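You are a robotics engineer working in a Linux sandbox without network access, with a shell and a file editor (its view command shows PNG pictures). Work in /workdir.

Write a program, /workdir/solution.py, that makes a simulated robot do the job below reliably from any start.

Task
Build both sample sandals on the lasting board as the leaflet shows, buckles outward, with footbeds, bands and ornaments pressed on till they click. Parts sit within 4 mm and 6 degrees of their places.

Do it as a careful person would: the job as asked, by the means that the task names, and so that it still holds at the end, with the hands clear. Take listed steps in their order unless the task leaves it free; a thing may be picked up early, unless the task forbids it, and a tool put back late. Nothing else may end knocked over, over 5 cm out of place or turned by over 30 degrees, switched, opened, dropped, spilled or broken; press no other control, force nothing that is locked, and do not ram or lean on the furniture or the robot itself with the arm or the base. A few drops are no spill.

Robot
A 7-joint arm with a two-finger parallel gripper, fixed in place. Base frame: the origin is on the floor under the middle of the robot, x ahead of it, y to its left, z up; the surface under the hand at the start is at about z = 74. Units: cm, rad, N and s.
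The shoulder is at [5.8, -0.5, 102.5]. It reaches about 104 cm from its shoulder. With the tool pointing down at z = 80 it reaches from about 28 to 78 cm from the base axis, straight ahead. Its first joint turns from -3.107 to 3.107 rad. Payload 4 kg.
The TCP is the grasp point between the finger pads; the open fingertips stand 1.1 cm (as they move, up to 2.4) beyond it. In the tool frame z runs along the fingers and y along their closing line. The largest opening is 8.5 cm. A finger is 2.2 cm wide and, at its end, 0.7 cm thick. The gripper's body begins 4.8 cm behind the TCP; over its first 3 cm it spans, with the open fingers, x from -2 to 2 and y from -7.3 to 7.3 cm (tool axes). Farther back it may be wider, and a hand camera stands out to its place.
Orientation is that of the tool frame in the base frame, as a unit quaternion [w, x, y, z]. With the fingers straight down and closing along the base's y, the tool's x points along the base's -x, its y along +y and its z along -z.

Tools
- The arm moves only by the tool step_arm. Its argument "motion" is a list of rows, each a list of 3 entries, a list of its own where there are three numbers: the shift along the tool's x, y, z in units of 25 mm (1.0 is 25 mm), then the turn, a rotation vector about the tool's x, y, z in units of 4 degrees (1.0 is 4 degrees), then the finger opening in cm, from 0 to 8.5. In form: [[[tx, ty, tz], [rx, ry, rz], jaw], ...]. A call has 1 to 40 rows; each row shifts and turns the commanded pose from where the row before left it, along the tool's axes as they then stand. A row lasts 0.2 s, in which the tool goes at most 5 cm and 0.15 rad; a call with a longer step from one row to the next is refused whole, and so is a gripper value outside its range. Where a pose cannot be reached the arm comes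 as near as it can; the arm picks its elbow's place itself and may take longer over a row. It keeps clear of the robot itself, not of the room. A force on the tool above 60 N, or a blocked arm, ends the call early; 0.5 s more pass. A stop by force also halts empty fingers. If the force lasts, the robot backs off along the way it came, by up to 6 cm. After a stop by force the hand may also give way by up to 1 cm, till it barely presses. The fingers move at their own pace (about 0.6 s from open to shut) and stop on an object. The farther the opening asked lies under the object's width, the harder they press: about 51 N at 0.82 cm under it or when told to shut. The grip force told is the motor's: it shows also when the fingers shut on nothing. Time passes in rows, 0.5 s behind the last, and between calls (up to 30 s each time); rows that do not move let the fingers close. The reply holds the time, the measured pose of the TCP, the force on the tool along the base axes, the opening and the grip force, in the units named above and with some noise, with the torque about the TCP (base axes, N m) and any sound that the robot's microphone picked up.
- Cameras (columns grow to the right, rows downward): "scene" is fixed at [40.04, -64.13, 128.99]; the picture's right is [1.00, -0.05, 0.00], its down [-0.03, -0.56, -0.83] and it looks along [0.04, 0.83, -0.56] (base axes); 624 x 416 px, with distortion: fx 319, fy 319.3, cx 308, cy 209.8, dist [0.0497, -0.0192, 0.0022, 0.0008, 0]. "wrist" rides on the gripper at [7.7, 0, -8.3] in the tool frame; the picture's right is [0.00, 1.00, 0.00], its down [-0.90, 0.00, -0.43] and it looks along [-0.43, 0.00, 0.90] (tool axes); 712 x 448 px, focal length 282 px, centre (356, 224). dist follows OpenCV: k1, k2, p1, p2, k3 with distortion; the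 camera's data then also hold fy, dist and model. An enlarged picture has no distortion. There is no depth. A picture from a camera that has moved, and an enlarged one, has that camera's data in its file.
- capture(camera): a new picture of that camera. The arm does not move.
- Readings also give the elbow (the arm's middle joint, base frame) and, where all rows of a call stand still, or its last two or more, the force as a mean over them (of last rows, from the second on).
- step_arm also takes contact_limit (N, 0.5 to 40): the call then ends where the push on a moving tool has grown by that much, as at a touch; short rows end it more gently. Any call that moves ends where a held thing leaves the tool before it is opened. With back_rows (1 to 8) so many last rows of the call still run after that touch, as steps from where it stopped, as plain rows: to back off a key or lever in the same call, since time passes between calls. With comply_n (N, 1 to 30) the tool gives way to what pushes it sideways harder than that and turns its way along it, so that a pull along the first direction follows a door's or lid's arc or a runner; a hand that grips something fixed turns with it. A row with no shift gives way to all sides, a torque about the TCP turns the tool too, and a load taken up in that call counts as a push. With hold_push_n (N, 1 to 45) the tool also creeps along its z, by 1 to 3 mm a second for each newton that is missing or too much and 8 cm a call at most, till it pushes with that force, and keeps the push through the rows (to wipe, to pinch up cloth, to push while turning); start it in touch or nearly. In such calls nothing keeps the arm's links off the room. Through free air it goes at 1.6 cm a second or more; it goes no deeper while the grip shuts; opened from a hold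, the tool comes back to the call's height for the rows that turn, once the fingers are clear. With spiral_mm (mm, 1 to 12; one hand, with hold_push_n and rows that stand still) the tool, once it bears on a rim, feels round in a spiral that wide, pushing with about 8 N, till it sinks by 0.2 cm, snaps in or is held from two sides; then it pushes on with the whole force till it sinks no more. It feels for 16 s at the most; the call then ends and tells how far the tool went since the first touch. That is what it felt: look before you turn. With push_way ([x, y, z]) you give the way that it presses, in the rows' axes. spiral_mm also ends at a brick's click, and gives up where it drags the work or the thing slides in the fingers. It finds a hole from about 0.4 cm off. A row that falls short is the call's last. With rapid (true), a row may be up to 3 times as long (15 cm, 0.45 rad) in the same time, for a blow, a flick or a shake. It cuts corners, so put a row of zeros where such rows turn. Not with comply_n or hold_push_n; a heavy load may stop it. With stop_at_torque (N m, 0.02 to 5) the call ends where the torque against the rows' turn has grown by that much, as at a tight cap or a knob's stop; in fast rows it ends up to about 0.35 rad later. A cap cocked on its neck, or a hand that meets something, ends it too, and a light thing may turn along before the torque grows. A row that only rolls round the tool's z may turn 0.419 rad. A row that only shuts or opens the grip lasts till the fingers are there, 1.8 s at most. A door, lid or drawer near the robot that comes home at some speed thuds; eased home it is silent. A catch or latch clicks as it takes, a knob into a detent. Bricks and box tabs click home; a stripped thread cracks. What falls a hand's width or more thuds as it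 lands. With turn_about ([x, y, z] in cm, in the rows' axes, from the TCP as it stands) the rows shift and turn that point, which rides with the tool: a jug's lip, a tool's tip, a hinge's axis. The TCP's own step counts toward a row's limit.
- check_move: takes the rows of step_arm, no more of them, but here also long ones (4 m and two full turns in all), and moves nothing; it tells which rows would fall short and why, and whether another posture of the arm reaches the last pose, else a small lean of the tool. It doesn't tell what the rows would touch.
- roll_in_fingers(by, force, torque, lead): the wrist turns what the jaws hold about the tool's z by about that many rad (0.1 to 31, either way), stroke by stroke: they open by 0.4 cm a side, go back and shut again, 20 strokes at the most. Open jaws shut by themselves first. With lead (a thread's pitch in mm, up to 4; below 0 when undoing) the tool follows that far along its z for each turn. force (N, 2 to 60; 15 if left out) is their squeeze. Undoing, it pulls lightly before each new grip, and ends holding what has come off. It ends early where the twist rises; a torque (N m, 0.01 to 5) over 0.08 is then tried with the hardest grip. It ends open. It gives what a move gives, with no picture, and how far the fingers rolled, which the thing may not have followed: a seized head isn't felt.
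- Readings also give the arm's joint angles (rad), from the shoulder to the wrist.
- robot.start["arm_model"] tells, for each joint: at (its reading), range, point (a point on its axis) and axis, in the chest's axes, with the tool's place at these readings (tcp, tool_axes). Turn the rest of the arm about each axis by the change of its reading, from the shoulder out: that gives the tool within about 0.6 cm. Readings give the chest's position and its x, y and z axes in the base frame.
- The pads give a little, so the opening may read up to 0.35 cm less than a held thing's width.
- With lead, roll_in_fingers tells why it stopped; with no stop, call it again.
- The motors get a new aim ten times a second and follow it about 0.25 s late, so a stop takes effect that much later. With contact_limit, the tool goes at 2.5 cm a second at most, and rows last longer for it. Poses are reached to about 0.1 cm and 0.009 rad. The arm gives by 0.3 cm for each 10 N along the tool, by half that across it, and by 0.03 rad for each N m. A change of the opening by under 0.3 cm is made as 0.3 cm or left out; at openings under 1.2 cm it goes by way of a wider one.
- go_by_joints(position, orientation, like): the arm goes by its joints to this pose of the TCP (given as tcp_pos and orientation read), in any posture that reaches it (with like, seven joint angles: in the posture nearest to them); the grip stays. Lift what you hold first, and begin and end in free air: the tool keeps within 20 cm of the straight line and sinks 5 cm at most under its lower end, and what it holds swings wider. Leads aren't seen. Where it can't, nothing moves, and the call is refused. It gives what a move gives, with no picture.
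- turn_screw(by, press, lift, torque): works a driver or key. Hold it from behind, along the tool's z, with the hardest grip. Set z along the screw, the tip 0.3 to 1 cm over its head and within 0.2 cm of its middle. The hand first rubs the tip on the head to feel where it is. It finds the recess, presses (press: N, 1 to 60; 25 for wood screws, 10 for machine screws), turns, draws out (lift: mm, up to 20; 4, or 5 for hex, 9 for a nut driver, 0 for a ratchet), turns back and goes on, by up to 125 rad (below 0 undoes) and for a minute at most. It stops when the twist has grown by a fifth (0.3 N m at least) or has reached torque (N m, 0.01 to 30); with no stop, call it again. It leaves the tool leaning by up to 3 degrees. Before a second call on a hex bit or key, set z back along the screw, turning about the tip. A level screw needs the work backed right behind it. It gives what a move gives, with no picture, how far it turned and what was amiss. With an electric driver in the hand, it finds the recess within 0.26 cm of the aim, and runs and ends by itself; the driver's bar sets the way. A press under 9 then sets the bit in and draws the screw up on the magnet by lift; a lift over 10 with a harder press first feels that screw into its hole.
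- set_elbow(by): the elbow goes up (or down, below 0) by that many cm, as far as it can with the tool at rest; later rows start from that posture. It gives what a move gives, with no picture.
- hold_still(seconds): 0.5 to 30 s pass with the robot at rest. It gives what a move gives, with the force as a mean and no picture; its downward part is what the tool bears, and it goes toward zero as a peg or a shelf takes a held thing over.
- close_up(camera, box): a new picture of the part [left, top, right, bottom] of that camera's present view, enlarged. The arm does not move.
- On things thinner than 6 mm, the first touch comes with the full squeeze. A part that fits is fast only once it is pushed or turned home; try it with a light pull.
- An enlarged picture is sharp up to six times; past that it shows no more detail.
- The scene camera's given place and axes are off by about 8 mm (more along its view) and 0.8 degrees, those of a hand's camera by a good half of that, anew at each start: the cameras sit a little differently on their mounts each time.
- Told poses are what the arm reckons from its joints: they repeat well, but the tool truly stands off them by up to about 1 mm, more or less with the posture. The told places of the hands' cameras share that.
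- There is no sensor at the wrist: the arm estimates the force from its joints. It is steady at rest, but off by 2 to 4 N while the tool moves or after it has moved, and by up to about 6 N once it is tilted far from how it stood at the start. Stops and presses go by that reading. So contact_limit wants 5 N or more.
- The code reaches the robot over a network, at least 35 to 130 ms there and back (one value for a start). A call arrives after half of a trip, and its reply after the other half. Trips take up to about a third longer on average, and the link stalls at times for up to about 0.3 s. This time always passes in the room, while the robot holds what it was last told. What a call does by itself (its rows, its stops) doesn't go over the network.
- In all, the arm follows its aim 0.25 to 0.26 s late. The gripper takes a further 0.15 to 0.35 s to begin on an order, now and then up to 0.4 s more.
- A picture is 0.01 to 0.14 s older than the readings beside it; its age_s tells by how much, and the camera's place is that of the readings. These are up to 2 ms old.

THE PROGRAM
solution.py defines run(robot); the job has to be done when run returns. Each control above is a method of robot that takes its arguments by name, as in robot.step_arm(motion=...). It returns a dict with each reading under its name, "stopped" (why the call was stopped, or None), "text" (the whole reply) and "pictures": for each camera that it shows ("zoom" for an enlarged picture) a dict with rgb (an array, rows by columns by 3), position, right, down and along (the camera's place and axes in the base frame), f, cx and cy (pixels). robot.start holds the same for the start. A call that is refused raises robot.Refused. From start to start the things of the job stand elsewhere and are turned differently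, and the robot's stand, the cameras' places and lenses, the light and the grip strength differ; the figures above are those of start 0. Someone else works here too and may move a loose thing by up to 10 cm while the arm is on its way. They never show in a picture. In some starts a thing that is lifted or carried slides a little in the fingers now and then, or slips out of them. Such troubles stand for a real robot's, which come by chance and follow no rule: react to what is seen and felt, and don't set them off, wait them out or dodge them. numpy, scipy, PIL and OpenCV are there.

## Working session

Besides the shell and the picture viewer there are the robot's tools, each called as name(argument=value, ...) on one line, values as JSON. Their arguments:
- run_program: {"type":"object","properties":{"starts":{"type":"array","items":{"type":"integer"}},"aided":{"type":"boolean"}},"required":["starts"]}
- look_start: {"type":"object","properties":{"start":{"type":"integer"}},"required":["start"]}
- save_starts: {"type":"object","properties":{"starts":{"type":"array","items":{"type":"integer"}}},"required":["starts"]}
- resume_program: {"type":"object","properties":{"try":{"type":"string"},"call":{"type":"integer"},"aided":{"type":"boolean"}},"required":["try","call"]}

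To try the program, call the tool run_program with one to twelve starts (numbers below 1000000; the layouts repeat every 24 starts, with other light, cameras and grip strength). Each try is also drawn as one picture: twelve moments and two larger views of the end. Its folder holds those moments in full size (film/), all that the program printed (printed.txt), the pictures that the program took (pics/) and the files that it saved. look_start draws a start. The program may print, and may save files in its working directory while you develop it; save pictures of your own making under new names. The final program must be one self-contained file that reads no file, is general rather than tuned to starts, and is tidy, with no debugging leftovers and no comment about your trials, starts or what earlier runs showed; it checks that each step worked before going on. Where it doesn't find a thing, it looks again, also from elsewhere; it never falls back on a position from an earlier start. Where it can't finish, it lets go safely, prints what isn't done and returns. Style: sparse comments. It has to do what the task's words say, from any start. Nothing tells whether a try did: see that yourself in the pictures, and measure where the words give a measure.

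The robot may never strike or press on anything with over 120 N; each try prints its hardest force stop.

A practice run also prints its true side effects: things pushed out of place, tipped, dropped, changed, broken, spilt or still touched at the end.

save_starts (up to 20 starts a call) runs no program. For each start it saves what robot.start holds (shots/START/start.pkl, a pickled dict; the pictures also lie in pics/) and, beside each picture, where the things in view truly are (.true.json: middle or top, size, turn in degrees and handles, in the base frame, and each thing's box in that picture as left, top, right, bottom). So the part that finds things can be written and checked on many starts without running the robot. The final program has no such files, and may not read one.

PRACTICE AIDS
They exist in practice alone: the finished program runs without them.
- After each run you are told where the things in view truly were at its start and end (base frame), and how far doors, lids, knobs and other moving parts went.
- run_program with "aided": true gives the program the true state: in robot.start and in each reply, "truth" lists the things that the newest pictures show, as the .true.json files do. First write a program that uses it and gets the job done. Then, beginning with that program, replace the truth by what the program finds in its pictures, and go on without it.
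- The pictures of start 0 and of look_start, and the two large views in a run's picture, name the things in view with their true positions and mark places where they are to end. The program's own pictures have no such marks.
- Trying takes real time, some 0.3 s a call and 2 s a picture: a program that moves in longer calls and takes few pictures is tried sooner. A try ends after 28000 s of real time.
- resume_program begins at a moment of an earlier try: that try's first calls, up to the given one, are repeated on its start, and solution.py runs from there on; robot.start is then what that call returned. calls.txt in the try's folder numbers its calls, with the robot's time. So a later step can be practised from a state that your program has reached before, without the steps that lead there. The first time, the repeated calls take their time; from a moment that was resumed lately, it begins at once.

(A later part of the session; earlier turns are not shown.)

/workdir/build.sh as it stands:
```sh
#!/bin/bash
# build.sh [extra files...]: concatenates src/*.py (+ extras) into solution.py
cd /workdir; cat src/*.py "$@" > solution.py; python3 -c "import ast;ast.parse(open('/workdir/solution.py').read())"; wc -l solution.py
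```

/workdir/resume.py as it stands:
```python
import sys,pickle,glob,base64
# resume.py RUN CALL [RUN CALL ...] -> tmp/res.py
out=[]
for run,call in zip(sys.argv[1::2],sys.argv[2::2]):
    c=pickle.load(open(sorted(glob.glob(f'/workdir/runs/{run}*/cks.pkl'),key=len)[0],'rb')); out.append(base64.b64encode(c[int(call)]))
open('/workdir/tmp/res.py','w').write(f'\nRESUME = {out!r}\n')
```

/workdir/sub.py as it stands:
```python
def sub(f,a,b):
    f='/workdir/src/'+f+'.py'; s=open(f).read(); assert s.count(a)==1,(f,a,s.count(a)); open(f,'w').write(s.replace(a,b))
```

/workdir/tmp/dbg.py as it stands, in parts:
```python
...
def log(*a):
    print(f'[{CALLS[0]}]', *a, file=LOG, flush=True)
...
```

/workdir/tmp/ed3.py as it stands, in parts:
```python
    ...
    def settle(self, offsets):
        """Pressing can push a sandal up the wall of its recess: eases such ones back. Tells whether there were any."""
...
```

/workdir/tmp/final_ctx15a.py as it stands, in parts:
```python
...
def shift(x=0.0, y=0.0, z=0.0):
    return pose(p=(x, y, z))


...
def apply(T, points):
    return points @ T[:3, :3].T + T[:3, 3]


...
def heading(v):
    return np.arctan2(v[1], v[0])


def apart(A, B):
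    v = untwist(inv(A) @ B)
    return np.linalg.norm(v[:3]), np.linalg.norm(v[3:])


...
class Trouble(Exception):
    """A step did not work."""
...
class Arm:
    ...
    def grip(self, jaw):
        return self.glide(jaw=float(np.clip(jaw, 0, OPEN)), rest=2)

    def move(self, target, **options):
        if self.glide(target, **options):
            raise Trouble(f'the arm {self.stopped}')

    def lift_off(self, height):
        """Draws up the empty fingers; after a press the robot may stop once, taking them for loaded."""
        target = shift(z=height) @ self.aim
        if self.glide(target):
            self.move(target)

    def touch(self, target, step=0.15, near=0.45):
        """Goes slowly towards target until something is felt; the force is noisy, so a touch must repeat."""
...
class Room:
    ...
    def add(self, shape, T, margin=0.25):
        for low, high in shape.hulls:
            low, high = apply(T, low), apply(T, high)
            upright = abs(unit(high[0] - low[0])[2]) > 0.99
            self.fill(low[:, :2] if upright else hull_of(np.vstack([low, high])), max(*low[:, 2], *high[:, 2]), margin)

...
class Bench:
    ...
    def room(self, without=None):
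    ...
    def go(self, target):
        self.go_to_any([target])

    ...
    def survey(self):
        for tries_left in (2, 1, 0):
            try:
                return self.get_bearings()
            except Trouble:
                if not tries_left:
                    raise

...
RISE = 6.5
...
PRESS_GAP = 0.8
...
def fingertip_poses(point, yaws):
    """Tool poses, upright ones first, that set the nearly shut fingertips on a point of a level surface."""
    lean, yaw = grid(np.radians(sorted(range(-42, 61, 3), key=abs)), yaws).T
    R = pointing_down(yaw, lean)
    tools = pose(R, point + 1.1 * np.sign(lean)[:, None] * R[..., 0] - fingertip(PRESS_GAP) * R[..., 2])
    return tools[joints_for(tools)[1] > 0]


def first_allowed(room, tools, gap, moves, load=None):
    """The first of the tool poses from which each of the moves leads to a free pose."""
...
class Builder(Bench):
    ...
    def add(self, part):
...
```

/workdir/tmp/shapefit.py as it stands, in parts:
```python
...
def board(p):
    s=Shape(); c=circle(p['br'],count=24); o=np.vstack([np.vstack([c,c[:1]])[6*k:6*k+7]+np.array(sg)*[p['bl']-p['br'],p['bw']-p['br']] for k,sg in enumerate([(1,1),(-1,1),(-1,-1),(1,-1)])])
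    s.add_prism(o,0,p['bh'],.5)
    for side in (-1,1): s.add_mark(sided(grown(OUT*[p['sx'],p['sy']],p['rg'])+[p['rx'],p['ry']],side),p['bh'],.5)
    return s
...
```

```bash
cd /workdir && cat src/d_parts.py && cat src/j_plan.py | sed -n 1,80p; cat tmp/o1.py
```

```text
# ---------------------------------------------------------------- the parts
# Board and soles: x towards the heel, y towards the right sandal. Bands: x along the sole, z from the feet up.

SOLE = np.array([
    (-10.99, -0.52), (-10.74, -1.41), (-10.49, -2), (-10.26, -2.36), (-9.98, -2.7), (-9.45, -3.1),
    (-8.51, -3.51), (-7.76, -3.69), (-4.51, -3.69), (-3.71, -3.6), (-1.95, -3.26), (-0.04, -2.76),
    (0.96, -2.61), (4.92, -2.62), (7.18, -2.8), (7.78, -2.79), (8.43, -2.69), (9.03, -2.54), (9.53, -2.37),
    (9.92, -2.14), (10.21, -1.89), (10.62, -1.36), (10.87, -0.72), (11, -0.18), (10.98, 0.22), (10.81, 0.86),
    (10.61, 1.37), (10.32, 1.76), (9.98, 2.07), (9.54, 2.34), (8.49, 2.68), (7.69, 2.81), (3.38, 2.92),
    (1.42, 3.05), (0.06, 3.21), (-0.98, 3.41), (-2.18, 3.58), (-3.94, 3.75), (-4.68, 3.78), (-5.62, 3.73),
    (-6.17, 3.65), (-7.67, 3.33), (-8.52, 3.01), (-9.51, 2.44), (-9.82, 2.22), (-10.2, 1.85), (-10.65, 1.21),
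    (-10.97, 0.37)])
LEFT, RIGHT = -1, 1
BOARD_TOP, RECESS, SANDAL_Y = 2.0, 0.3, 5.2
THICKNESS = {'outsole': 0.7, 'midsole': 1.0, 'footbed': 1.0}
PEGS, PEG_TOP = (-5.0, 7.8), 2.2
SLOT_DEPTH, WALL, STUD = 0.6, 0.3, 0.55
# Place on the right footbed (x, y), half width, height and breadth.
BANDS = {'toe band': (-6.62, -0.18, 2.89, 3.3, 2.0),
         'buckle band': (-2.78, 0.18, 2.735, 4.29, 2.0),
         'instep band': (1.2, 0.2, 2.2, 5.29, 2.2)}
ORNAMENTS = {'concho': 'instep band', 'flower': 'toe band'}
LEAFLET_WIDTH, LEAFLET_SIDE = 42.0, np.array([(0, 0), (-15.5, 26.5), (-16.5, 26.5), (-19.3, 0)])
OVERTURNED = pose(turn(X, np.pi), Z)
ARCH_AXES = pose(np.array([[0, 0, 1], [1, 0, 0], [0, 1, 0]]))


def leaflet_shape():
    shape = Shape()
    run, rise = LEAFLET_SIDE[1]
    length = np.hypot(run, rise)
    shape.add_prism(rectangle(length, LEAFLET_WIDTH, -length / 2), -0.3, 0, 0.7, pose(turn(Y, np.arctan2(rise, -run))))
    return shape


def last_shape():
    shape = Shape()
    layers = (0, (0.98, 0.85), 1.2), (0.4, (0.92, 0.72), 2.6), (3.8, (0.61, 0.48), 4.3), (6.5, (0.35, 0.3), 6.6)
    for middle, scale, top in layers:
        shape.add_prism(sided(SOLE[::2] * scale + [middle, 0], LEFT), 0, top, 2.0)
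    return shape


def recesses():
    return [sided(grown(SOLE, 0.17) + [0, SANDAL_Y], side) for side in (LEFT, RIGHT)]


def board_shape():
    shape = Shape()
    shape.add_prism(rounded(24.8, 20.84, 1.0), 0, BOARD_TOP, 0.5)
    for outline in recesses():
        shape.add_mark(outline, BOARD_TOP, 0.5)
    return shape


def add_slots(shape, band, side, z, step):
    x, y, half, _, breadth = BANDS[band]
    for leg in (-half, half):
        shape.add_mark(rectangle(breadth + 0.17, 0.47, x, side * y + leg), z, step)


def sole_shape(kind, side):
    shape = Shape()
    shape.add_prism(sided(SOLE, side), 0, THICKNESS[kind] - 0.08, 0.35)
    if kind == 'outsole':
        for x in PEGS:
            shape.add_prism(circle(0.35, x, count=12), THICKNESS[kind], PEG_TOP, 0.25, mark=True)
    if kind == 'midsole':
        for x in PEGS:
            shape.add_mark(circle(0.455, x), THICKNESS[kind] - 0.12, 0.2)
    if kind == 'footbed':
        for band in BANDS:
            add_slots(shape, band, side, THICKNESS[kind] - 0.03, 0.2)
    return shape


def arch_of(kind):
    """Points (y, z) along the middle of a band's wall, and the way it runs at each."""
    _, _, half, height, _ = BANDS[kind]
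    angle = np.linspace(0, np.pi, 41)
    radius = (np.abs(np.cos(angle)) ** 2.8 + np.sin(angle) ** 2.8) ** (-1 / 2.8)
    arch = np.c_[half * radius * np.cos(angle), SLOT_DEPTH + (height - SLOT_DEPTH) * radius * np.sin(angle)]
    arch = np.vstack([(half, 0), arch, (-half, 0)])
    return arch, unit(np.gradient(arch, axis=0))


def band_shape(kind):
    _, _, _, height, breadth = BANDS[kind]
    arch, along = arch_of(kind)
    out = np.c_[along[:, 1], -along[:, 0]] * WALL / 2
    shape = Shape()
    shape.add_prism(np.vstack([arch + out, (arch - out)[::-1]]), -breadth / 2, breadth / 2, 0.2, ARCH_AXES)
    if kind == 'buckle band':
        frame = pose(turn(X, np.radians(-54)), (0, 2.355, 3.645))
        shape.add_prism(rounded(2.0, 2.0, 0.25), -0.13, 0.13, 0.2, frame, mark=True)
    else:
        shape.add_prism(circle(0.225, count=12), 0, STUD - 0.05, 0.15, shift(z=height + WALL / 2), mark=True)
    return shape


def ornament_shape(kind):
    shape = Shape()
    if kind == 'concho':
        shape.add_prism(circle(1.2), 0, 0.65, 0.12)
        shape.add_mark(circle(0.92), 0.7, 0.2)
    else:
        angle = np.arange(96) * 2 * np.pi / 96
        shape.add_prism(circle(1.0, count=96) * (1.058 + 0.294 * np.abs(np.cos(4 * angle)))[:, None], 0, 0.7, 0.12)
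        shape.add_mark(circle(0.5), 0.82, 0.12)
    shape.add_mark(circle(0.29), 0, 0.1, -Z)
    return shape


def lying(kind, up):
    """A band on one of its rims, with its middle over the origin."""
    _, _, _, height, breadth = BANDS[kind]
    return shift(z=breadth / 2) @ pose(turn(Y, -up * np.pi / 2)) @ shift(z=-height / 2)


def finger_grasps(x, z, lean, yaw, y, width):
    """Tool poses in a part's frame, with the camera on either side.

    The fingers close along y, their tips are centred on (x, z), and the hand leans from z towards x.
    """
    for flip in (0, np.pi):
        R = turn(Z, yaw) @ turn(Y, lean) @ pointing_down(flip)
        yield pose(R, np.array([x, y, z]) - fingertip(width - 0.2) * R[:, 2]), width


def pinch_point(lean):
    """Where the middle of the fingertips lies from their lowest corner, when that bears near a given spot."""
    return -np.clip(2 * lean, -0.7, 0.7) * np.cos(lean), 1.1 * abs(np.sin(lean))


def sole_grasps(kind, side):
    points = resample(sided(SOLE, side), 0.1)[0]
    for x, lean in itertools.product((2.6, 4.6, -5.4, 7.4), np.radians(range(-56, 57, 7))):
        near = points[np.abs(points[:, 0] - x) < 0.8]
        lines = [np.polyfit(near[near[:, 1] * s > 0, 0] - x, near[near[:, 1] * s > 0, 1], 1) for s in (-1, 1)]
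        slope, y = np.mean(lines, 0)
        dx, dz = pinch_point(lean)
        for grasp, width in finger_grasps(x + dx, 0.14 + dz, lean, slope, y, lines[1][1] - lines[0][1]):
            # The soft outsole droops and turns when it is held far from its middle.
            yield grasp, width, (0.3 if kind == 'outsole' else 0.08) * abs(x - 1) + lean ** 2


def band_grasps(kind):
    _, _, half, _, breadth = BANDS[kind]
    for lean in np.radians(range(-178, 179, 4)):
        if abs(lean) > 1.1 and round(np.degrees(lean)) % 12 not in (2, 10):
            continue
        dx, dz = pinch_point(lean)
        z = SLOT_DEPTH + 0.25 + dz if abs(lean) < 1.1 else 1.45
        short = np.sign(lean) * (0.16 - breadth / 2 + 1.1 * abs(np.cos(lean)))
        for x in [dx] * int(abs(lean) < 0.9) + [short] * int(abs(lean) > 0.45):
            for grasp, width in finger_grasps(x, z, lean, 0, 0, 2 * half + WALL):
                yield grasp, width, 0.4 * abs(x - dx) * (abs(lean) < 1.1)


def wall_grasps(kind):
    """Pinches of the wall of a band that lies on its rim; they serve only to fetch it from an awkward place."""
    arch, along = arch_of(kind)
    angles = np.radians((93, 120, 150, 180, 210, 240, 267))
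    spots = [np.argmax(along @ (np.cos(angle), np.sin(angle))) for angle in angles]
    for k, up, lean in itertools.product(spots, (1, -1), np.radians((0, 36, -36, 45, -45, 54, -54))):
        way, curved = np.r_[0, along[k]], k in spots[1:-1]
        rim = pose(np.column_stack([way, np.cross(up * X, way), up * X]), np.r_[up * BANDS[kind][4] / 2, arch[k]])
        for grasp, width in finger_grasps(-lean, pinch_point(lean)[1] - 1.0, lean, 0, 0.2 * up * curved, WALL + 0.6):
            yield rim @ grasp, width, 1.5 + 0.3 * curved


def ornament_grasps(kind):
    # A flower is held by one petal on each side, or by two, which keeps it from turning.
    holds = [(2.7, 1.0), (2.55, 0)] * 8 if kind == 'flower' else [(2.4, 0)] * 24
    for (k, (width, cost)), lean in itertools.product(enumerate(holds), np.radians(range(0, 57, 7))):
        dx, dz = pinch_point(lean)
        # When it stands on its edge, the fingers have to keep short of the far side.
        short = 0.16 + 1.1 * np.cos(lean) - width / 2
        for x, face in itertools.product([dx] + [short] * int(lean > 0.7 and short > dx), (np.eye(4), OVERTURNED)):
            for grasp, _ in finger_grasps(x, 0.14 + dz, lean, 0, 0, width):
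                yield face @ planar(0, 0, 2 * np.pi * k / len(holds), 0) @ grasp, width, cost + lean ** 2 + x - dx


class Part:
    """A part of one sandal: its shape, how it rests and is held, where it is, and where it belongs on its base."""

    def __init__(self, kind, side, base):
        self.kind, self.side, self.base = kind, side, base
        self.name = f"{'left' if side == LEFT else 'right'} {kind}"
        self.pose, self.done, self.clicked, self.upset = None, False, False, False
        self.picks = self.presses = self.shoves = self.vain_searches = 0
        self.clicks = kind not in ('outsole', 'midsole')
        self.rests, turns = [np.eye(4)], 1
        if kind in THICKNESS:
            self.shape, grasps = sole_shape(kind, side), sole_grasps(kind, side)
            self.seat = shift(z=THICKNESS[base.kind]) if base else shift(0, side * SANDAL_Y, BOARD_TOP - RECESS)
            self.depth = PEG_TOP - sum(THICKNESS[below.kind] for below in self.bases()) if base else RECESS
            self.top = np.array([1.4, 0, THICKNESS[kind]])
        elif kind in BANDS:
            self.shape, grasps = band_shape(kind), [*band_grasps(kind), *wall_grasps(kind)]
            x, y, _, height, _ = BANDS[kind]
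            self.seat = planar(x, side * y, np.pi * (side == LEFT), THICKNESS['footbed'] - SLOT_DEPTH)
            self.depth, self.top = SLOT_DEPTH, (height + WALL / 2) * Z
            turns = 1 if kind == 'buckle band' else 2
            self.rests += [lying(kind, 1), lying(kind, -1)][:3 - turns]
        else:
            self.shape, grasps = ornament_shape(kind), ornament_grasps(kind)
            self.seat, self.depth, self.top = shift(*base.top), STUD, Z
            turns = 8 if kind == 'flower' else 24
            self.rests += [self.set_down(turn(Y, -np.pi / 2) @ turn(Z, np.pi / 8 * (kind == 'flower')))]
        self.symmetries = pose(turn(Z, np.arange(turns) * 2 * np.pi / turns))
        self.grasps, self.widths, self.costs = map(np.array, zip(*grasps))
        self.twins = KDTree(self.grasps.reshape(-1, 16)).query(
            (self.symmetries[:, None] @ self.grasps).reshape(turns, -1, 16))[1]
        self.points = np.vstack([self.top, *(ring for hull in self.shape.hulls for ring in hull)])
        self.size = np.ptp(self.points, axis=0).max()
        filled = np.vstack([self.shape.points, self.shape.points * [1, 0, 1]])
        self.bulk = filled[np.unique(np.round(filled / 1.2), axis=0, return_index=True)[1]]

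    def set_down(self, R):
        """The pose with the axes R in which it stands on the origin."""
        points = self.shape.points @ R.T
        return pose(R, -np.r_[points[:, :2].mean(0), points[:, 2].min()])

    def lies_flat(self, T):
        return T[2, 2] > 0.99 or self.kind in BANDS and abs(T[2, 0]) > 0.99

    def shun(self, grasp, cost):
        """Gives other grasps than this one their turn."""
        self.costs = self.costs + cost * (np.abs(self.grasps - grasp).max((1, 2)) < 0.7)

    def bases(self):
        return [self.base, *self.base.bases()] if self.base else []


def make_parts():
    """All parts, in the order in which the leaflet puts them on."""
    parts = {}
    order = [('outsole', None), ('midsole', 'outsole'), ('footbed', 'midsole'), ('instep band', 'footbed'),
             ('buckle band', 'footbed'), ('toe band', 'footbed'), *ORNAMENTS.items()]
    for (kind, base), side in itertools.product(order, (LEFT, RIGHT)):
        parts[kind, side] = Part(kind, side, parts.get((base, side)))
    return list(parts.values())


# ---------------------------------------------------------------- choosing grasps

RISE = 6.5
REGRASP_COST = 2.0
PRESS_GAP = 0.8
THIN = 1.0


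def opening(width):
    return min(OPEN, round(width + 1.4, 1))


def corner_heights(tools, widths):
    """How high the lowest corner of the gripping fingers is."""
    across, aside, along, height = np.moveaxis(tools[..., 2, :], -1, 0)
    return height + fingertip(widths - 0.2) * along - 1.1 * np.abs(across) - widths / 2 * np.abs(aside)


def reach_costs(part, places, lean_cost=1.0):
    """The cost of each grasp of the part at each place, as far as the arm and the surface under the part go."""
    tools = places[:, None] @ part.grasps
    floor = (places[:, 2, :3] @ part.points.T).min(1) + places[:, 2, 3]
    fine = ((tools[..., 2, 2] < -0.47) & (np.abs(tools[..., 2, 1]) < 0.5)
            & (corner_heights(tools, part.widths) > floor[:, None] + 0.1)
            & (tools[..., 2, :] @ [10, 0, -7.9, 1] > TABLE + 0.6)
            & ((part.widths > THIN) | (np.abs(places[:, 2, :1]) > 0.9)))
    costs = np.full(fine.shape, np.inf)
    if fine.any():
        (low, slack), (high, more) = joints_for(tools[fine]), joints_for(shift(z=RISE) @ tools[fine])
        slack = np.where(np.abs(high - low).max(1) < 0.7, np.minimum(slack, more), -1)
        costs[fine] = np.where(slack > 0.025, 4 * np.maximum(0.25 - slack, 0), np.inf)
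    return costs + part.costs + lean_cost * np.arccos(np.clip(-tools[..., 2, 2], -1, 1)) ** 2


def free_costs(room, part, place, lean_cost=1.0):
    """The cost of each grasp of the part at one place, infinite where the arm or the hand would touch something."""
    costs = reach_costs(part, place[None], lean_cost)[0]
    for width in np.unique(part.widths):
        some = np.isfinite(costs) & (part.widths == width)
        if some.any():
            tools = place @ part.grasps[some]
            snug = np.where(room.allows(tools, opening(width) + 0.8 * (opening(width) < 7.7)), 0, 0.3)
            costs[some] += np.where(room.allows(tools, opening(width)), snug, np.inf)
    return costs


def elbow_room(room, edge):
    """For each cell of the table, how far away the nearest thing is."""
    taken = (room.heights > TABLE + 0.1) | (drawn([(edge + EXTENT) / CELL], room.heights.shape) == 0)
    foot = apply(room.leaflet, grid((1.5, LEAFLET_SIDE[-1, 0]), (-LEAFLET_WIDTH / 2, LEAFLET_WIDTH / 2), (0,)))
    taken |= drawn([(hull_of(foot) + EXTENT) / CELL], taken.shape) > 0
    return cv2.distanceTransform((~taken).astype(np.uint8), cv2.DIST_L2, 3) * CELL


def spare_places(room, part, edge):
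    """Poses in which the part could be put down on the table for another grasp, and what each costs."""
    clear = elbow_room(room, edge)
    spots = grid(np.arange(-90, 90, 2.0), np.arange(-90, 90, 2.0), (0,))
    radius = np.linalg.norm(spots[:, :2] - SHOULDER[:2], axis=1)
    keep = (radius > 36) & (radius < 84) & (clear[tuple(cells(spots).T[::-1])] > 2.5)
    spots, radius = spots[keep], radius[keep]
    # A part that slips out of the fingers may skid some way, so it is kept from the table's edge.
    risks = np.maximum(2 - KDTree(resample(edge, 2.0)[0]).query(spots)[0] / 10, 0)
    places, costs = [], []
    as_it_is = [part.set_down(part.pose[:3, :3])] * (part.kind not in THICKNESS and not part.lies_flat(part.pose))
    for rest, yaw in itertools.product(part.rests + as_it_is, np.radians(range(0, 360, 15))):
        turned = planar(0, 0, yaw) @ rest
        at = cells(spots[:, None] + apply(turned, part.bulk))
        margin = clear[at[..., 1], at[..., 0]].min(1)
        cost = (np.exp(-margin / 2) + np.abs(radius - 56) / 60 + risks
                + np.linalg.norm(spots[:, :2] - part.pose[:2, 3], axis=1) / 70)
        cost[margin < 1.2] = np.inf
        for _ in range(10):
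            if not np.isfinite(cost).any():
                break
            best = cost.argmin()
            places.append(shift(*spots[best]) @ turned)
            costs.append(cost[best])
import glob,re,sys
rows=[]
for d in sorted(glob.glob('runs/06[0-9]_start*')):
    try: L=open(d+'/log.txt').read().split('\n')
    except: continue
    cur=None; info={}
    for l in L:
        m=re.match(r'\[\d+\] advance (left|right) (\w+)',l)
        if m: cur=(m[1],m[2])
        m=re.match(r'\[\d+\] touched \[(.*)\]',l)
        if m and cur: info[cur+('t',)]=[float(x) for x in m[1].split()]
        m=re.match(r'\[\d+\] pressed \[(.*)\]',l)
        if m and cur: info[cur+('p',)]=[float(x) for x in m[1].split()]
        m=re.match(r'\[\d+\] inspect \[(.*)\|(.*)\] (.*)',l)
        if m and cur: info[cur+('i',)]=[float(x) for x in m[1].split()]
        m=re.match(r'\[\d+\] pick \[(.*)\] width (.*) lean (.*)',l)
        if m and cur: info[cur+('g',)]=(float(m[1].split()[0]),float(m[3]))
        m=re.match(r'\[\d+\] check (left|right) (footbed|instep band) \[(.*)\|(.*)\] (.*)',l)
        if m: info[(m[1],m[2],'c')]=[float(x) for x in m[3].split()]
    for s in ('left','right'):
        try: rows.append((info[s,'footbed','c'][2]+info[s,'instep band','c'][2],d[5:],s,info[s,'outsole','g'],info[s,'outsole','t'],info[s,'outsole','i'],info[s,'midsole','t'][2],info[s,'footbed','t'][2],info[s,'footbed','c']))
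        except KeyError: pass
rows.sort(reverse=True)
print(len(rows))
for r in rows[:22]+rows[-4:]: print(round(r[0]/2,2),*r[1:])
import numpy as np
print(np.percentile([r[4][2] for r in rows],[5,25,50,75,90,95,100]))
print(np.median([r[8] for r in rows],0),np.median([r[5] for r in rows],0),np.median([r[4] for r in rows],0))
```

```bash
cd /workdir && awk -F'[][]' '$2>=445 && $2<482' runs/073_start610/log.txt | grep -v swing | sed 's/joints allow a turn.*z of: \[[^]]*\]//' | cut -c1-200 | head -90; cat src/f_room.py | sed -n 1,110p
```

```text
[445]     step_arm 5 {'contact_limit': 6} [60.46, 13.0, 81.35] F [-0.9, -0.3, -0.5] gap 5.96 37.5 stopped in row 4: the force on the tool changed by as much as was asked; the commanded pose now lies o
[445] touched [ 0.07 -0.01  0.53]
[446]     step_arm 4  [60.48, 13.02, 81.3] F [-2.0, -0.8, 9.7] gap 5.96 37.7  
[447]     step_arm 3  [60.45, 13.07, 81.28] F [-1.9, -1.3, 14.3] gap 5.96 38.3  
[448]     step_arm 1  [60.47, 13.06, 81.35] F [-0.6, -0.7, 1.8] gap 5.96 37.7  
[448] guided [0.08 0.05 0.53]
[449]     step_arm 2 {'hold_push_n': 16.0, 'spiral_mm': 3, 'push_way': [-0.03, 0.0, 1.0]} [60.18, 12.84, 81.31] F [9.2, 0.2, 7.1] gap 5.96 38.0  mean force: [0.87, -1.66, 7.48]  the tool went since th
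[449] felt [-0.21 -0.17  0.49]
[450]     step_arm 6  [59.44, 12.82, 83.85] F [-0.5, -0.3, -0.4] gap 5.92 37.5  
[450] hover [-2.9 -0.  -3.7]
[452] view 80
[452] in hand 2 [-0.10 -0.00 0.52 | -0.3 5.0 0.1] 0.95
[452] base (66.95,12.80,77.49 y89.9 t0.3) [-0.13 -0.10 0.08 | 0.0 0.0 0.3] 0.8
[452] slots [-0.03 -0.01 0.00 | -0.0 0.0 0.0] 0.66
[453]     step_arm 2  [60.4, 12.87, 84.98] F [-1.9, -0.3, 0.6] gap 5.92 37.6  
[454]     step_arm 7 {'contact_limit': 6} [60.32, 12.91, 82.44] F [1.3, 0.0, 0.4] gap 5.92 36.9  
[455]     step_arm 2  [60.38, 12.91, 82.52] F [1.3, -0.1, 0.5] gap 5.92 37.1  mean force: [1.28, 0.02, 0.57] 
[456]     step_arm 9 {'contact_limit': 6} [60.45, 12.91, 81.72] F [-0.4, -1.1, 2.6] gap 5.92 37.0 stopped in row 9: the force on the tool changed by as much as was asked; the commanded pose now lies o
[457]     step_arm 4 {'contact_limit': 6} [60.47, 12.89, 81.6] F [-0.9, -1.5, 7.3] gap 5.92 37.2  
[457] touched [0.07 0.02 0.17]
[458]     step_arm 3  [60.48, 12.89, 81.59] F [-2.3, -2.0, 12.1] gap 5.92 37.8  
[459]     step_arm 3  [60.5, 12.89, 81.58] F [-2.1, -2.1, 17.5] gap 5.92 37.4  
[460]     step_arm 4  [60.47, 12.83, 81.32] F [-4.0, -1.9, 22.2] gap 6.0 39.5   heard: snap
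[461]     step_arm 2  [60.5, 12.86, 81.37] F [-0.4, -1.0, 2.3] gap 6.0 39.2  
[461] pressed [ 0.1  -0.01 -0.06]
[462]     step_arm 3  [60.49, 12.86, 81.28] F [0.2, -0.4, 0.7] gap 7.56 0.1  mean force: [-0.07, -0.68, 1.23] 
[463]     step_arm 4  [60.48, 12.85, 87.85] F [-1.0, -1.4, 0.3] gap 7.56 0.1  
[464] view 81
[464] inspect [-0.03 -0.00 0.00 | -0.0 -0.2 -179.5] 0.81
[464] miss 0.05 0.01 True
[464] CHECKPOINT left toe band
[464] advance right toe band (56.10,36.70,75.00 y100.6 t90.0) direct inf here 0.0 final 0.0
[464] pick [1.17 0.   1.59] width 6.08 lean 4.0
[465]     step_arm 3  [60.49, 12.86, 87.79] F [-1.2, -1.4, 0.2] gap 7.56 0.0  mean force: [-1.21, -1.36, 0.2] 
[467] view 82
[467] sight (56.10,36.70,75.00 y100.6 t90.0) (56.14,36.67,75.01 y100.5 t90.0) 0.86
[468]     step_arm 1  [54.56, 36.33, 81.63] F [-0.4, 0.0, -0.2] gap 7.56 0.1  
[469]     step_arm 14 {'contact_limit': 6} [54.56, 36.37, 76.17] F [-0.4, -2.2, 0.4] gap 7.56 0.1  
[470]     step_arm 3  [54.53, 36.38, 76.2] F [-0.4, -2.2, 1.5] gap 6.08 35.8  mean force: [-0.43, -2.01, 0.97] 
[471]     step_arm 5  [54.53, 36.35, 82.7] F [-0.5, -0.3, -0.9] gap 6.08 35.8  
[471] put down (56.83,36.57,75.00 y30.0 t90.0)
[473] view 83
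[473] in hand 0 [0.00 0.02 -0.00 | 0.0 -0.1 0.1] 0.99
[474]     step_arm 2  [56.01, 38.04, 79.27] F [0.8, 0.1, 0.1] gap 6.08 36.0  
[475]     step_arm 7 {'contact_limit': 6} [56.05, 38.01, 76.75] F [-0.1, -0.2, -0.5] gap 6.08 36.0  
[476]     step_arm 6 {'contact_limit': 6} [55.99, 38.02, 76.23] F [-0.7, -1.6, 2.4] gap 6.08 36.4  
[477]     step_arm 3  [56.0, 38.04, 76.08] F [-0.3, -0.5, -0.4] gap 7.48 0.1  mean force: [-0.35, -0.8, 0.16] 
[478]     step_arm 4  [56.03, 38.03, 82.69] F [0.0, -0.1, -1.1] gap 7.48 0.1  
[478] CHECKPOINT right toe band
[478] advance right toe band (56.83,36.57,75.00 y30.0 t90.0) direct 2.18 here 0.0 final 0.0
[478] pick [1.28 0.   3.03] width 6.08 lean 48.0
[479]     step_arm 3  [56.02, 38.02, 82.59] F [-0.1, -0.1, -1.1] gap 7.48 0.1  mean force: [-0.01, -0.06, -1.04] 
[481] view 84
[481] sight (56.83,36.57,75.00 y30.0 t90.0) (56.83,36.67,75.00 y30.1 t90.0) 0.96


# ---------------------------------------------------------------- keeping clear

CELL, EXTENT = 0.2, 125.0
MAST = np.array([-5.0, 16.0])


def box_points(box, step):
    middle, half = box[:3], box[3:]
    points = grid(*(np.linspace(-1, 1, int(np.ceil(2 * h / step)) + 1) for h in half))
    return middle + points[(np.abs(points) == 1).sum(1) >= 2] * half


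@functools.lru_cache(None)
def hand_points(gap):
    """Points over the hand in the tool frame, and how far each keeps above things."""
    boxes = hand_boxes(gap)
    fingers = np.vstack([box_points(box, 0.75) for box in boxes[[2, 3, 5, 6]]])
    housings = np.array([[8.3, 0, -9.7, 1.7, 1.3, 1.8], [-2.8, 0, -11, 2.8, 1.9, 2.5], [3.9, 0, -15.8, 3.9, 4.7, 1.8]])
    body = [box_points(box, 1.6) for box in [*boxes[[0, 1, 4, 7]], *housings]]
    body = np.vstack(body + [np.c_[circle(4.0, count=12), np.full(12, z)] for z in (-10, -14, -18)])
    return np.vstack([fingers, body]), np.r_[np.full(len(fingers), 0.03), np.full(len(body), 0.5)]


def cells(points):
    return np.clip(((points[..., :2] + EXTENT) / CELL).astype(np.int32), 0, int(2 * EXTENT / CELL) - 1)


class Room:
    """What stands about: heights over the table, the leaflet, the scene camera and the robot's mast."""

    def __init__(self, camera, leaflet=None, level=TABLE):
        self.camera, self.leaflet = camera, leaflet
        self.heights = np.full((int(2 * EXTENT / CELL),) * 2, level, np.float32)

    def add(self, shape, T, margin=0.25):
        for low, high in shape.hulls:
            low, high = apply(T, low), apply(T, high)
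            upright = abs(unit(high[0] - low[0])[2]) > 0.99
            self.fill(low[:, :2] if upright else hull_of(np.vstack([low, high])), max(*low[:, 2], *high[:, 2]), margin)

    def fill(self, outline, top, margin):
        corners = (outline + EXTENT) / CELL - 0.5
        low = np.maximum(corners.min(0) - margin / CELL - 1, 0).astype(int)
        high = (corners.max(0) + margin / CELL + 3).astype(int)
        patch = self.heights[low[1]:high[1], low[0]:high[0]]
        patch[swollen(drawn([corners - low], patch.shape), margin / CELL) & (patch < top)] = top

    def height(self, points):
        at = cells(points)
        return self.heights[at[..., 1], at[..., 0]]

    def to_leaflet(self, points):
        """Distance from the leaflet, or a little less."""
        if self.leaflet is None:
            return np.full(points.shape[:-1], 99.0)
        q = apply(inv(self.leaflet), points)
        along = unit(np.diff(LEAFLET_SIDE, axis=0))
        out = np.c_[along[:, 1], -along[:, 0]]
        across = (q[..., ::2] @ out.T - (LEAFLET_SIDE[:-1] * out).sum(1)).max(-1)
        return np.hypot(np.maximum(across, 0), np.maximum(np.abs(q[..., 1]) - LEAFLET_WIDTH / 2, 0))

    def to_tall_things(self, points):
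        return np.min([self.to_leaflet(points), np.linalg.norm(points - self.camera, axis=-1) - 4,
                       np.linalg.norm(points[..., :2] - MAST, axis=-1) - 4], 0)

    def arm_clearance(self, joints):
        elbow, wrist, tool = links(joints)
        palm = tool[..., :3, 3] - 12 * tool[..., :3, 2]
        clearance = np.inf
        for a, b, radius in ((SHOULDER + 0 * elbow, elbow, 4.7), (elbow, wrist, 4.6), (wrist, palm, 4.2)):
            axis = a[..., None, :] + np.linspace(0, 1, 18)[:, None] * (b - a)[..., None, :]
            clearance = np.minimum(clearance, self.to_tall_things(axis).min(-1) - radius)
        return np.minimum(clearance, (axis[..., 2] - self.height(axis)).min(-1) - 8)

    def hand_clearance(self, tools, gap, load=None):
        """Height to spare over things, and distance from the leaflet and the camera."""
        points, keep = hand_points(round(gap, 1))
        if load is not None:
            points, keep = np.vstack([points, load]), np.r_[keep, np.zeros(len(load))]
        over, beside = np.zeros((2, len(tools)))
        for k in range(0, len(tools), 500):
            world = points @ np.swapaxes(tools[k:k + 500, :3, :3], 1, 2) + tools[k:k + 500, None, :3, 3]
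            over[k:k + 500] = (world[..., 2] - self.height(world) - keep).min(1)
            beside[k:k + 500] = self.to_tall_things(world).min(1)
        return over, beside

    def allows(self, tools, gap, load=None, over=0.0, beside=1.0):
        """Which of the tool poses the arm reaches without touching anything."""
        joints, slack = joints_for(tools)
        good = slack > 0
        if good.any():
            good[good] = self.arm_clearance(joints[good]) > beside
        if good.any():
            above, away = self.hand_clearance(tools[good], gap, load)
            good[good] = (above > over) & (away > beside)
        return good

    def clearances(self, joints, gap, load):
        return self.arm_clearance(joints), *self.hand_clearance(links(joints)[2], gap, load)

    def passable(self, start, goal, gap, load):
        """Whether the joints can go evenly from start to goal with room to spare."""
        count = int(np.abs(goal - start).max() / 0.04 + np.abs(goal - start)[:4].max() / 0.015) + 3
        joints = np.linspace(start, goal, count)
        ease = np.clip(np.abs(joints[:, None] - [start, goal]).max(2) / 0.15, 0, 1)
        for free, wanted in zip(self.clearances(joints, gap, load), (1.8, 1.5, 1.8)):
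            if (free < (np.minimum(free[[0, -1]] - 0.15, wanted) * (1 - ease) + wanted * ease).min(1)).any():
                return False
```

```bash
cd /workdir && cat > tmp/o2.py <<'E'
import glob,re,sys,numpy as np
rows=[]
for d in sorted(glob.glob('runs/0[5-7][0-9]_start*')):
    try: L=open(d+'/log.txt').read().split('\n')
    except: continue
    info={}
    for l in L:
        m=re.match(r'\[\d+\] check (left|right) ([a-z ]+) \[(.*)\|(.*)\] (.*)',l)
        if m and (m[1],m[2]) not in info: info[m[1],m[2]]=[float(x) for x in m[3].split()]+[float(m[5])]
    z={s:[v for k,v in info.items() if k[0]==s] for s in ('left','right')}
    if all(len(v)==6 for v in z.values()):
        for s,o in (('left','right'),('right','left')):
            a=np.array(z[s]); b=np.array(z[o])
            rows.append((np.median(a[:,2]).round(2),np.median(b[:,2]).round(2),d[5:],s,a[:,2].tolist(),np.linalg.norm(a[:,:3],axis=1).max().round(2)))
rows.sort(reverse=True)
print(len(rows))
for r in rows[:32]: print(*r)
print(np.percentile([r[0] for r in rows],[1,5,25,50,75,90,95]))
print(np.percentile([max(r[4]) for r in rows],[1,5,25,50,75,90,95]))
E
python3 tmp/o2.py; sed -n 150,205p src/j_plan.py
```

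```text
226
0.26 0.09 073_start610 left [0.24, 0.23, 0.27, 0.29, 0.23, 0.29] 0.48
0.2 0.08 068_start597 left [0.22, 0.2, 0.19, 0.17, 0.21, 0.16] 0.3
0.16 0.14 062_start540 left [0.18, 0.16, 0.08, 0.16, 0.17, 0.15] 0.23
0.14 0.16 062_start540 right [0.19, 0.1, 0.12, 0.16, 0.12, 0.15] 0.22
0.14 0.12 068_start594 right [0.17, 0.13, 0.13, 0.15, 0.13, 0.14] 0.29
0.13 0.1 071_start601 right [0.15, 0.13, 0.14, 0.1, 0.13, 0.08] 0.22
0.13 0.09 071_start604 left [0.14, 0.13, 0.13, 0.08, 0.14, 0.07] 0.22
0.12 0.14 068_start594 left [0.15, 0.12, 0.06, 0.13, 0.13, 0.12] 0.24
0.12 0.12 062_start550 right [0.2, 0.12, 0.12, 0.13, 0.11, 0.1] 0.25
0.12 0.12 062_start550 left [0.18, 0.13, 0.1, 0.13, 0.11, 0.11] 0.27
0.12 0.1 067_start565 left [0.13, 0.1, 0.13, 0.13, 0.11, 0.12] 0.21
0.12 0.1 062_start541 right [0.14, 0.11, 0.14, 0.08, 0.12, 0.08] 0.41
0.12 0.08 068_start576 left [0.16, 0.13, 0.07, 0.1, 0.14, 0.08] 0.2
0.12 0.07 060_start1000 left [0.14, 0.11, 0.12, 0.09, 0.12, 0.08] 0.25
0.12 0.07 056_start509 right [0.17, 0.11, 0.13, 0.09, 0.13, 0.08] 0.43
0.12 0.06 057_start517 left [0.11, 0.08, 0.12, 0.13, 0.09, 0.12] 0.36
0.12 0.06 055_start386 right [0.18, 0.09, 0.1, 0.11, 0.12, 0.13] 0.49
0.12 0.04 062_start543 left [0.12, 0.08, 0.14, 0.14, 0.08, 0.12] 0.26
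0.11 0.1 066_start1110 left [0.11, 0.1, 0.12, 0.13, 0.11, 0.11] 0.23
0.11 0.1 056_start513 left [0.11, 0.08, 0.11, 0.11, 0.08, 0.1] 0.27
0.11 0.08 062_start545 left [0.12, 0.1, 0.12, 0.08, 0.11, 0.07] 0.24
0.11 0.08 056_start512 left [0.13, 0.09, 0.13, 0.12, 0.1, 0.1] 0.16
0.1 0.13 071_start601 left [0.08, 0.11, 0.1, 0.1, 0.1, 0.08] 0.23
0.1 0.12 067_start565 right [0.12, 0.07, 0.1, 0.1, 0.08, 0.1] 0.23
0.1 0.12 062_start541 left [0.08, 0.09, 0.1, 0.11, 0.08, 0.11] 0.29
0.1 0.11 066_start1110 right [0.15, 0.05, 0.08, 0.11, 0.07, 0.11] 0.2
0.1 0.11 056_start513 right [0.11, 0.06, 0.1, 0.1, 0.08, 0.09] 0.2
0.1 0.1 060_start1001 right [0.13, 0.07, 0.05, 0.12, 0.08, 0.12] 0.21
0.1 0.1 060_start1001 left [0.11, 0.08, 0.12, 0.1, 0.09, 0.09] 0.21
0.1 0.09 071_start621 right [0.12, 0.02, 0.14, 0.1, 0.03, 0.09] 0.21
0.1 0.09 068_start585 left [0.09, 0.06, 0.1, 0.12, 0.07, 0.1] 0.2
0.1 0.09 066_start558 left [0.08, 0.07, 0.11, 0.11, 0.09, 0.1] 0.2
[0.01   0.0225 0.05   0.07   0.09   0.1    0.12  ]
[0.05 0.06 0.09 0.11 0.13 0.15 0.16]
    """
    clear, alone, final = elbow_room(room, edge), Room(room.camera), np.minimum(final, 10)
    alone.add(part.shape, part.pose)
    spots = apply(part.pose, grid((-7.2, 0, 4.5) if part.kind in THICKNESS else (0,), (0,), part.top[2:]))

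    def margins(places):
        at = cells(part.bulk @ np.swapaxes(places[:, :3, :3], 1, 2) + places[:, None, :3, 3])
        return clear[at[..., 1], at[..., 0]]

    options, now = [], margins(part.pose[None])[0]
    for spot, yaw, length in itertools.product(spots, np.radians(range(0, 360, 20)), (5, 9, 14, 19)):
        way = length * turn(Z, yaw) @ X
        paths = [dragged(part, spot, way, rate) for rate in (0.04, 0, 0.075)]
        place, free = paths[0][-1], np.array([margins(path) for path in paths])
        if free[0].min() >= min(now.min() - 0.2, 0.8) and free[0, -1].min() > 1.2:
            brushing = np.maximum(np.minimum(now - 0.2, 0.8) - free, 0).sum(-1).max()
            cost = length / 20 + min(brushing, 4) + np.exp(-free[0, -1].min() / 1.5)
            options.append((cost + (reach_costs(part, place[None])[0] + final).min(), spot, way, place))
            before, after = (np.linalg.norm((T[:3, 3] - SHOULDER)[:2]) for T in (part.pose, place))
            if 56 < after < before - 3:
                options.append((cost + after / 3, spot, way, None))
    for cost, spot, way, place in sorted(options, key=lambda option: option[0]):
        if cost < worst:
            tools = fingertip_poses(spot, heading(spot - SHOULDER) + np.radians(range(-90, 270, 30)))
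            tools = tools[alone.hand_clearance(shift(z=0.2) @ tools, PRESS_GAP)[0] > 0]
            moves = [RISE * Z, *np.linspace(0 * way, way, 5), way + 3 * Z]
            tool = first_allowed(room, tools, PRESS_GAP, moves)
            if tool is not None and (place is None or (free_costs(room, part, place) + final).min() < worst):
                return tool, way
    return None


def plan_shove(room, part):
    """A tool pose beside the part and a shift that topples it or pushes it into the open."""
    points = apply(part.pose, part.shape.points)
    top = points[points[:, 2] > points[:, 2].max() - 0.5]
    alone = Room(room.camera)
    alone.add(part.shape, part.pose)
    ways = turn(Z, np.radians(range(0, 360, 15))) @ X
    paths = points + np.arange(1, 7)[:, None, None] * ways[:, None, None]
    blocked = ((room.height(paths) > paths[..., 2] + 0.3) | (room.to_leaflet(paths) < 1)).mean((1, 2))
    radius = np.linalg.norm((points.mean(0) + 4 * ways - SHOULDER)[:, :2], axis=1)
    face_down = ways @ part.pose[:3, 2] * (part.kind not in BANDS)
    costs = (6 * blocked + np.ptp(points @ ways.T, axis=0) / part.size + np.abs(radius - 56) / 15 + face_down
             + np.random.default_rng(part.shoves).uniform(0, 0.4 * part.shoves, len(ways)))
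    for way, run_up in itertools.product(ways[np.argsort(costs)], (2.0, 3.0, 4.5)):
        first = top[(top @ way).argmin()]
        spot = (first + top.mean(0)) / 2
        spot = np.r_[(spot - way * (run_up + (spot - first) @ way))[:2], top[:, 2].max() - 0.6]
        tools = fingertip_poses(spot, heading(way) + np.radians(range(0, 360, 45)))
        tools = tools[alone.hand_clearance(tools, PRESS_GAP)[0] > 0]
        way = way * (run_up + 2.5)
        tool = first_allowed(room, tools, PRESS_GAP, [0 * Z, way, way / 2, RISE * Z, way + RISE * Z])
        if tool is not None:
            return tool, way
    raise Trouble('it can neither be gripped nor pushed')
```

```bash
cd /workdir && cp -r src tmp/src_ctx16a && cat > tmp/ed.py <<'E'
import sys; sys.path.insert(0,'/workdir')
from sub import sub
sub('k_work', '''    def press_home(self, part):
        """Presses on top of a part that sits on its seat; an outsole is rubbed round till it is in its recess."""
        arm, clicks, seat = self.arm, self.arm.clicks, self.seat(part)
        spots = [part.top] if part.base else [part.top + x * X for x in (0, -9.5, 3)]
        spot = max(spots, key=lambda spot: max(np.linalg.norm(apply(seat, spot) - apply(part.pose, spot)), 0.21))
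        point, along = apply(part.pose, spot), heading(seat[:, 0])
        tools = fingertip_poses(point, [along, along + np.pi])
        tool = first_allowed(self.room(part), tools, PRESS_GAP, [0 * Z, RISE * Z])
        if tool is None:
            raise Trouble('its top cannot be reached')
        arm.grip(PRESS_GAP)
        self.go(shift(z=3) @ tool)
        arm.move(shift(z=1.5) @ tool, rest=1)
        arm.touch(shift(z=-0.5) @ tool)
        if not part.base:
            arm.move(shift(z=-0.15) @ arm.aim)
            middle = shift(*(apply(seat, spot) - point)[:2]) @ arm.aim
            for way in (-X, Y, X, -Y, -X, 0 * X):
                arm.move(shift(*0.35 * seat[:3, :3] @ way) @ middle, step=0.2)
        elif arm.clicks == clicks:
''', '''    def set_fingers_on(self, part, spot):
        """Brings the nearly shut fingers down on a spot on top of the part; returns the tool pose planned there."""
        arm, along = self.arm, heading(self.board[:, 0])
        tools = fingertip_poses(apply(part.pose, spot), [along, along + np.pi])
        tool = first_allowed(self.room(part), tools, PRESS_GAP, [0 * Z, RISE * Z])
        if tool is None:
            raise Trouble('its top cannot be reached')
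        arm.grip(PRESS_GAP)
        self.go(shift(z=3) @ tool)
        arm.move(shift(z=1.5) @ tool, rest=1)
        arm.touch(shift(z=-0.5) @ tool)
        return tool

    def rub_round(self, offset):
        """With the fingers on a sole, shifts it by offset and rubs it round, so that it drops into its recess."""
        self.arm.move(shift(z=-0.15) @ self.arm.aim)
        middle = shift(*offset[:2]) @ self.arm.aim
        for way in (-X, Y, X, -Y, -X, 0 * X):
            self.arm.move(shift(*0.35 * self.board[:3, :3] @ way) @ middle, step=0.2)

    def press_home(self, part):
        """Presses on top of a part that sits on its seat; an outsole is rubbed in."""
        arm, clicks, seat = self.arm, self.arm.clicks, self.seat(part)
        spots = [part.top] if part.base else [part.top + x * X for x in (0, -9.5, 3)]
        spot = max(spots, key=lambda spot: max(np.linalg.norm(apply(seat, spot) - apply(part.pose, spot)), 0.21))
        tool = self.set_fingers_on(part, spot)
        if not part.base:
            self.rub_round(apply(seat, spot) - apply(part.pose, spot))
        elif arm.clicks == clicks:
''')
sub('k_work', '''    def check(self):
        """Looks the finished sandals over against the board; returns the parts that are not seen to sit right."""
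''', '''    def settle(self, footbed):
        """Rubs a sandal in at both ends; the work on it may have drawn it onto the rim of its recess."""
        for x in (6.0, -10.9):
            self.set_fingers_on(footbed, footbed.top + x * X)
            self.rub_round(0 * X)
            self.arm.lift_off(RISE)

    def check(self):
        """Settles the finished sandals if need be; returns the parts that are not seen to sit right."""
        for tries_left in (2, 1, 0):
            doubtful = self.look_over()
            if not doubtful or not tries_left:
                return doubtful
            for part in self.parts:
                if part.kind == 'footbed' and any(other.side == part.side for other in doubtful):
                    self.settle(part)

    def look_over(self):
        """Measures the finished sandals against the board, from more sides while some part is in doubt."""
''')
sub('k_work', "        return share > 0.5 and apart(place, seat)[0] < 0.4\n", "        return share > 0.5 and apart(place, seat)[0] < 0.4 and (place - seat)[2, 3] < 0.19\n")
sub('z_run', '''    try:
        builder.survey()
        for part in builder.parts:
            builder.add(part)
        for part in builder.check():
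            print(f'The {part.name} went on, but was not seen to sit right at the end.')
''', '''    doubtful = builder.parts
    try:
        builder.survey()
        for part in builder.parts:
            builder.add(part)
        doubtful = builder.check()
''')
sub('z_run', '''    missing = [part.name for part in builder.parts if not part.done]
    print(f"Not done: {', '.join(missing)}." if missing else 'Both sandals are built.')
''', '''    missing = [part.name for part in builder.parts if not part.done]
    if missing:
        print(f"Not done: {', '.join(missing)}.")
    elif doubtful:
        print(f"All parts are on, but these were not seen to sit right: {', '.join(part.name for part in doubtful)}.")
    else:
        print('Both sandals are built.')
''')
E
python3 tmp/ed.py && python3 resume.py 073_start610 585 && ./build.sh tmp/dbg.py tmp/res.py && tail -5 runs/073_start610/calls.txt && grep -n "^585\|^ *585" runs/073_start610/calls.txt
```

```text
2493 solution.py
591 1092.2 s go_by_joints
592 1092.3 s close_up
593 1104.4 s go_by_joints
594 1104.5 s close_up
595 1106.2 s step_arm
585:585 1066.5 s close_up
```

resume_program(try="073_start610", call=585)

```text
start 610: the program ran to its end; ended at 1274 s after 82 calls; force stops 0; side effects: none; picture: runs/074_start610/film.png
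truly, at the start (base frame, cm): left outsole middle [67.5, -0.9, 75.1], turned 91.0 degrees; left midsole middle [70.9, 48.9, 74.5], turned 110.0 degrees; right outsole middle [70.0, 34.8, 75.1], turned 87.0 degrees; right midsole middle [70.4, -14.2, 74.5], turned 89.0 degrees; left footbed middle [77.6, -29.7, 74.5], turned 79.0 degrees; toe band middle [51.4, -4.9, 75.0], turned -15.0 degrees; flower ornament middle [51.0, 13.3, 74.5], turned 99.0 degrees; buckle band middle [44.9, 50.2, 75.0], turned -167.0 degrees; instep band middle [55.8, -24.4, 75.1], turned -101.0 degrees; concho ornament middle [50.6, -13.5, 74.5], turned -180.0 degrees; right footbed middle [58.0, 67.6, 74.5], turned -59.0 degrees; toe band middle [54.2, 36.4, 75.0], turned -79.0 degrees; flower ornament middle [50.3, 1.5, 74.5], turned 73.0 degrees; buckle band middle [42.4, -7.2, 75.0], turned -152.0 degrees; instep band middle [52.9, 46.2, 75.1], turned -172.0 degrees; concho ornament middle [50.2, 25.2, 74.5], turned 89.0 degrees
truly, at the end (base frame, cm): left outsole middle [67.0, 12.8, 76.7], turned 90.0 degrees; left midsole middle [66.9, 12.8, 76.9], turned 90.0 degrees; right outsole middle [67.1, 23.4, 76.7], turned 90.0 degrees; right midsole middle [67.2, 23.4, 76.9], turned 90.0 degrees; left footbed middle [67.0, 12.8, 78.0], turned 90.0 degrees; toe band middle [60.4, 13.0, 79.8], turned -90.0 degrees; flower ornament middle [60.4, 13.0, 81.8], turned 90.0 degrees; buckle band middle [64.2, 12.6, 80.1], turned 90.0 degrees; instep band middle [68.2, 12.6, 80.8], turned 90.0 degrees; concho ornament middle [68.2, 12.6, 83.8], turned 168.0 degrees; right footbed middle [67.1, 23.4, 78.0], turned 90.0 degrees; toe band middle [60.5, 23.2, 79.8], turned 89.0 degrees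; flower ornament middle [60.5, 23.2, 81.8], turned 179.0 degrees; buckle band middle [64.3, 23.5, 80.1], turned 89.0 degrees; instep band middle [68.3, 23.5, 80.8], turned 90.0 degrees; concho ornament middle [68.3, 23.5, 83.8], turned 120.0 degrees
All parts are on, but these were not seen to sit right: left footbed, left instep band, left buckle band, left toe band, left concho, left flower.
```

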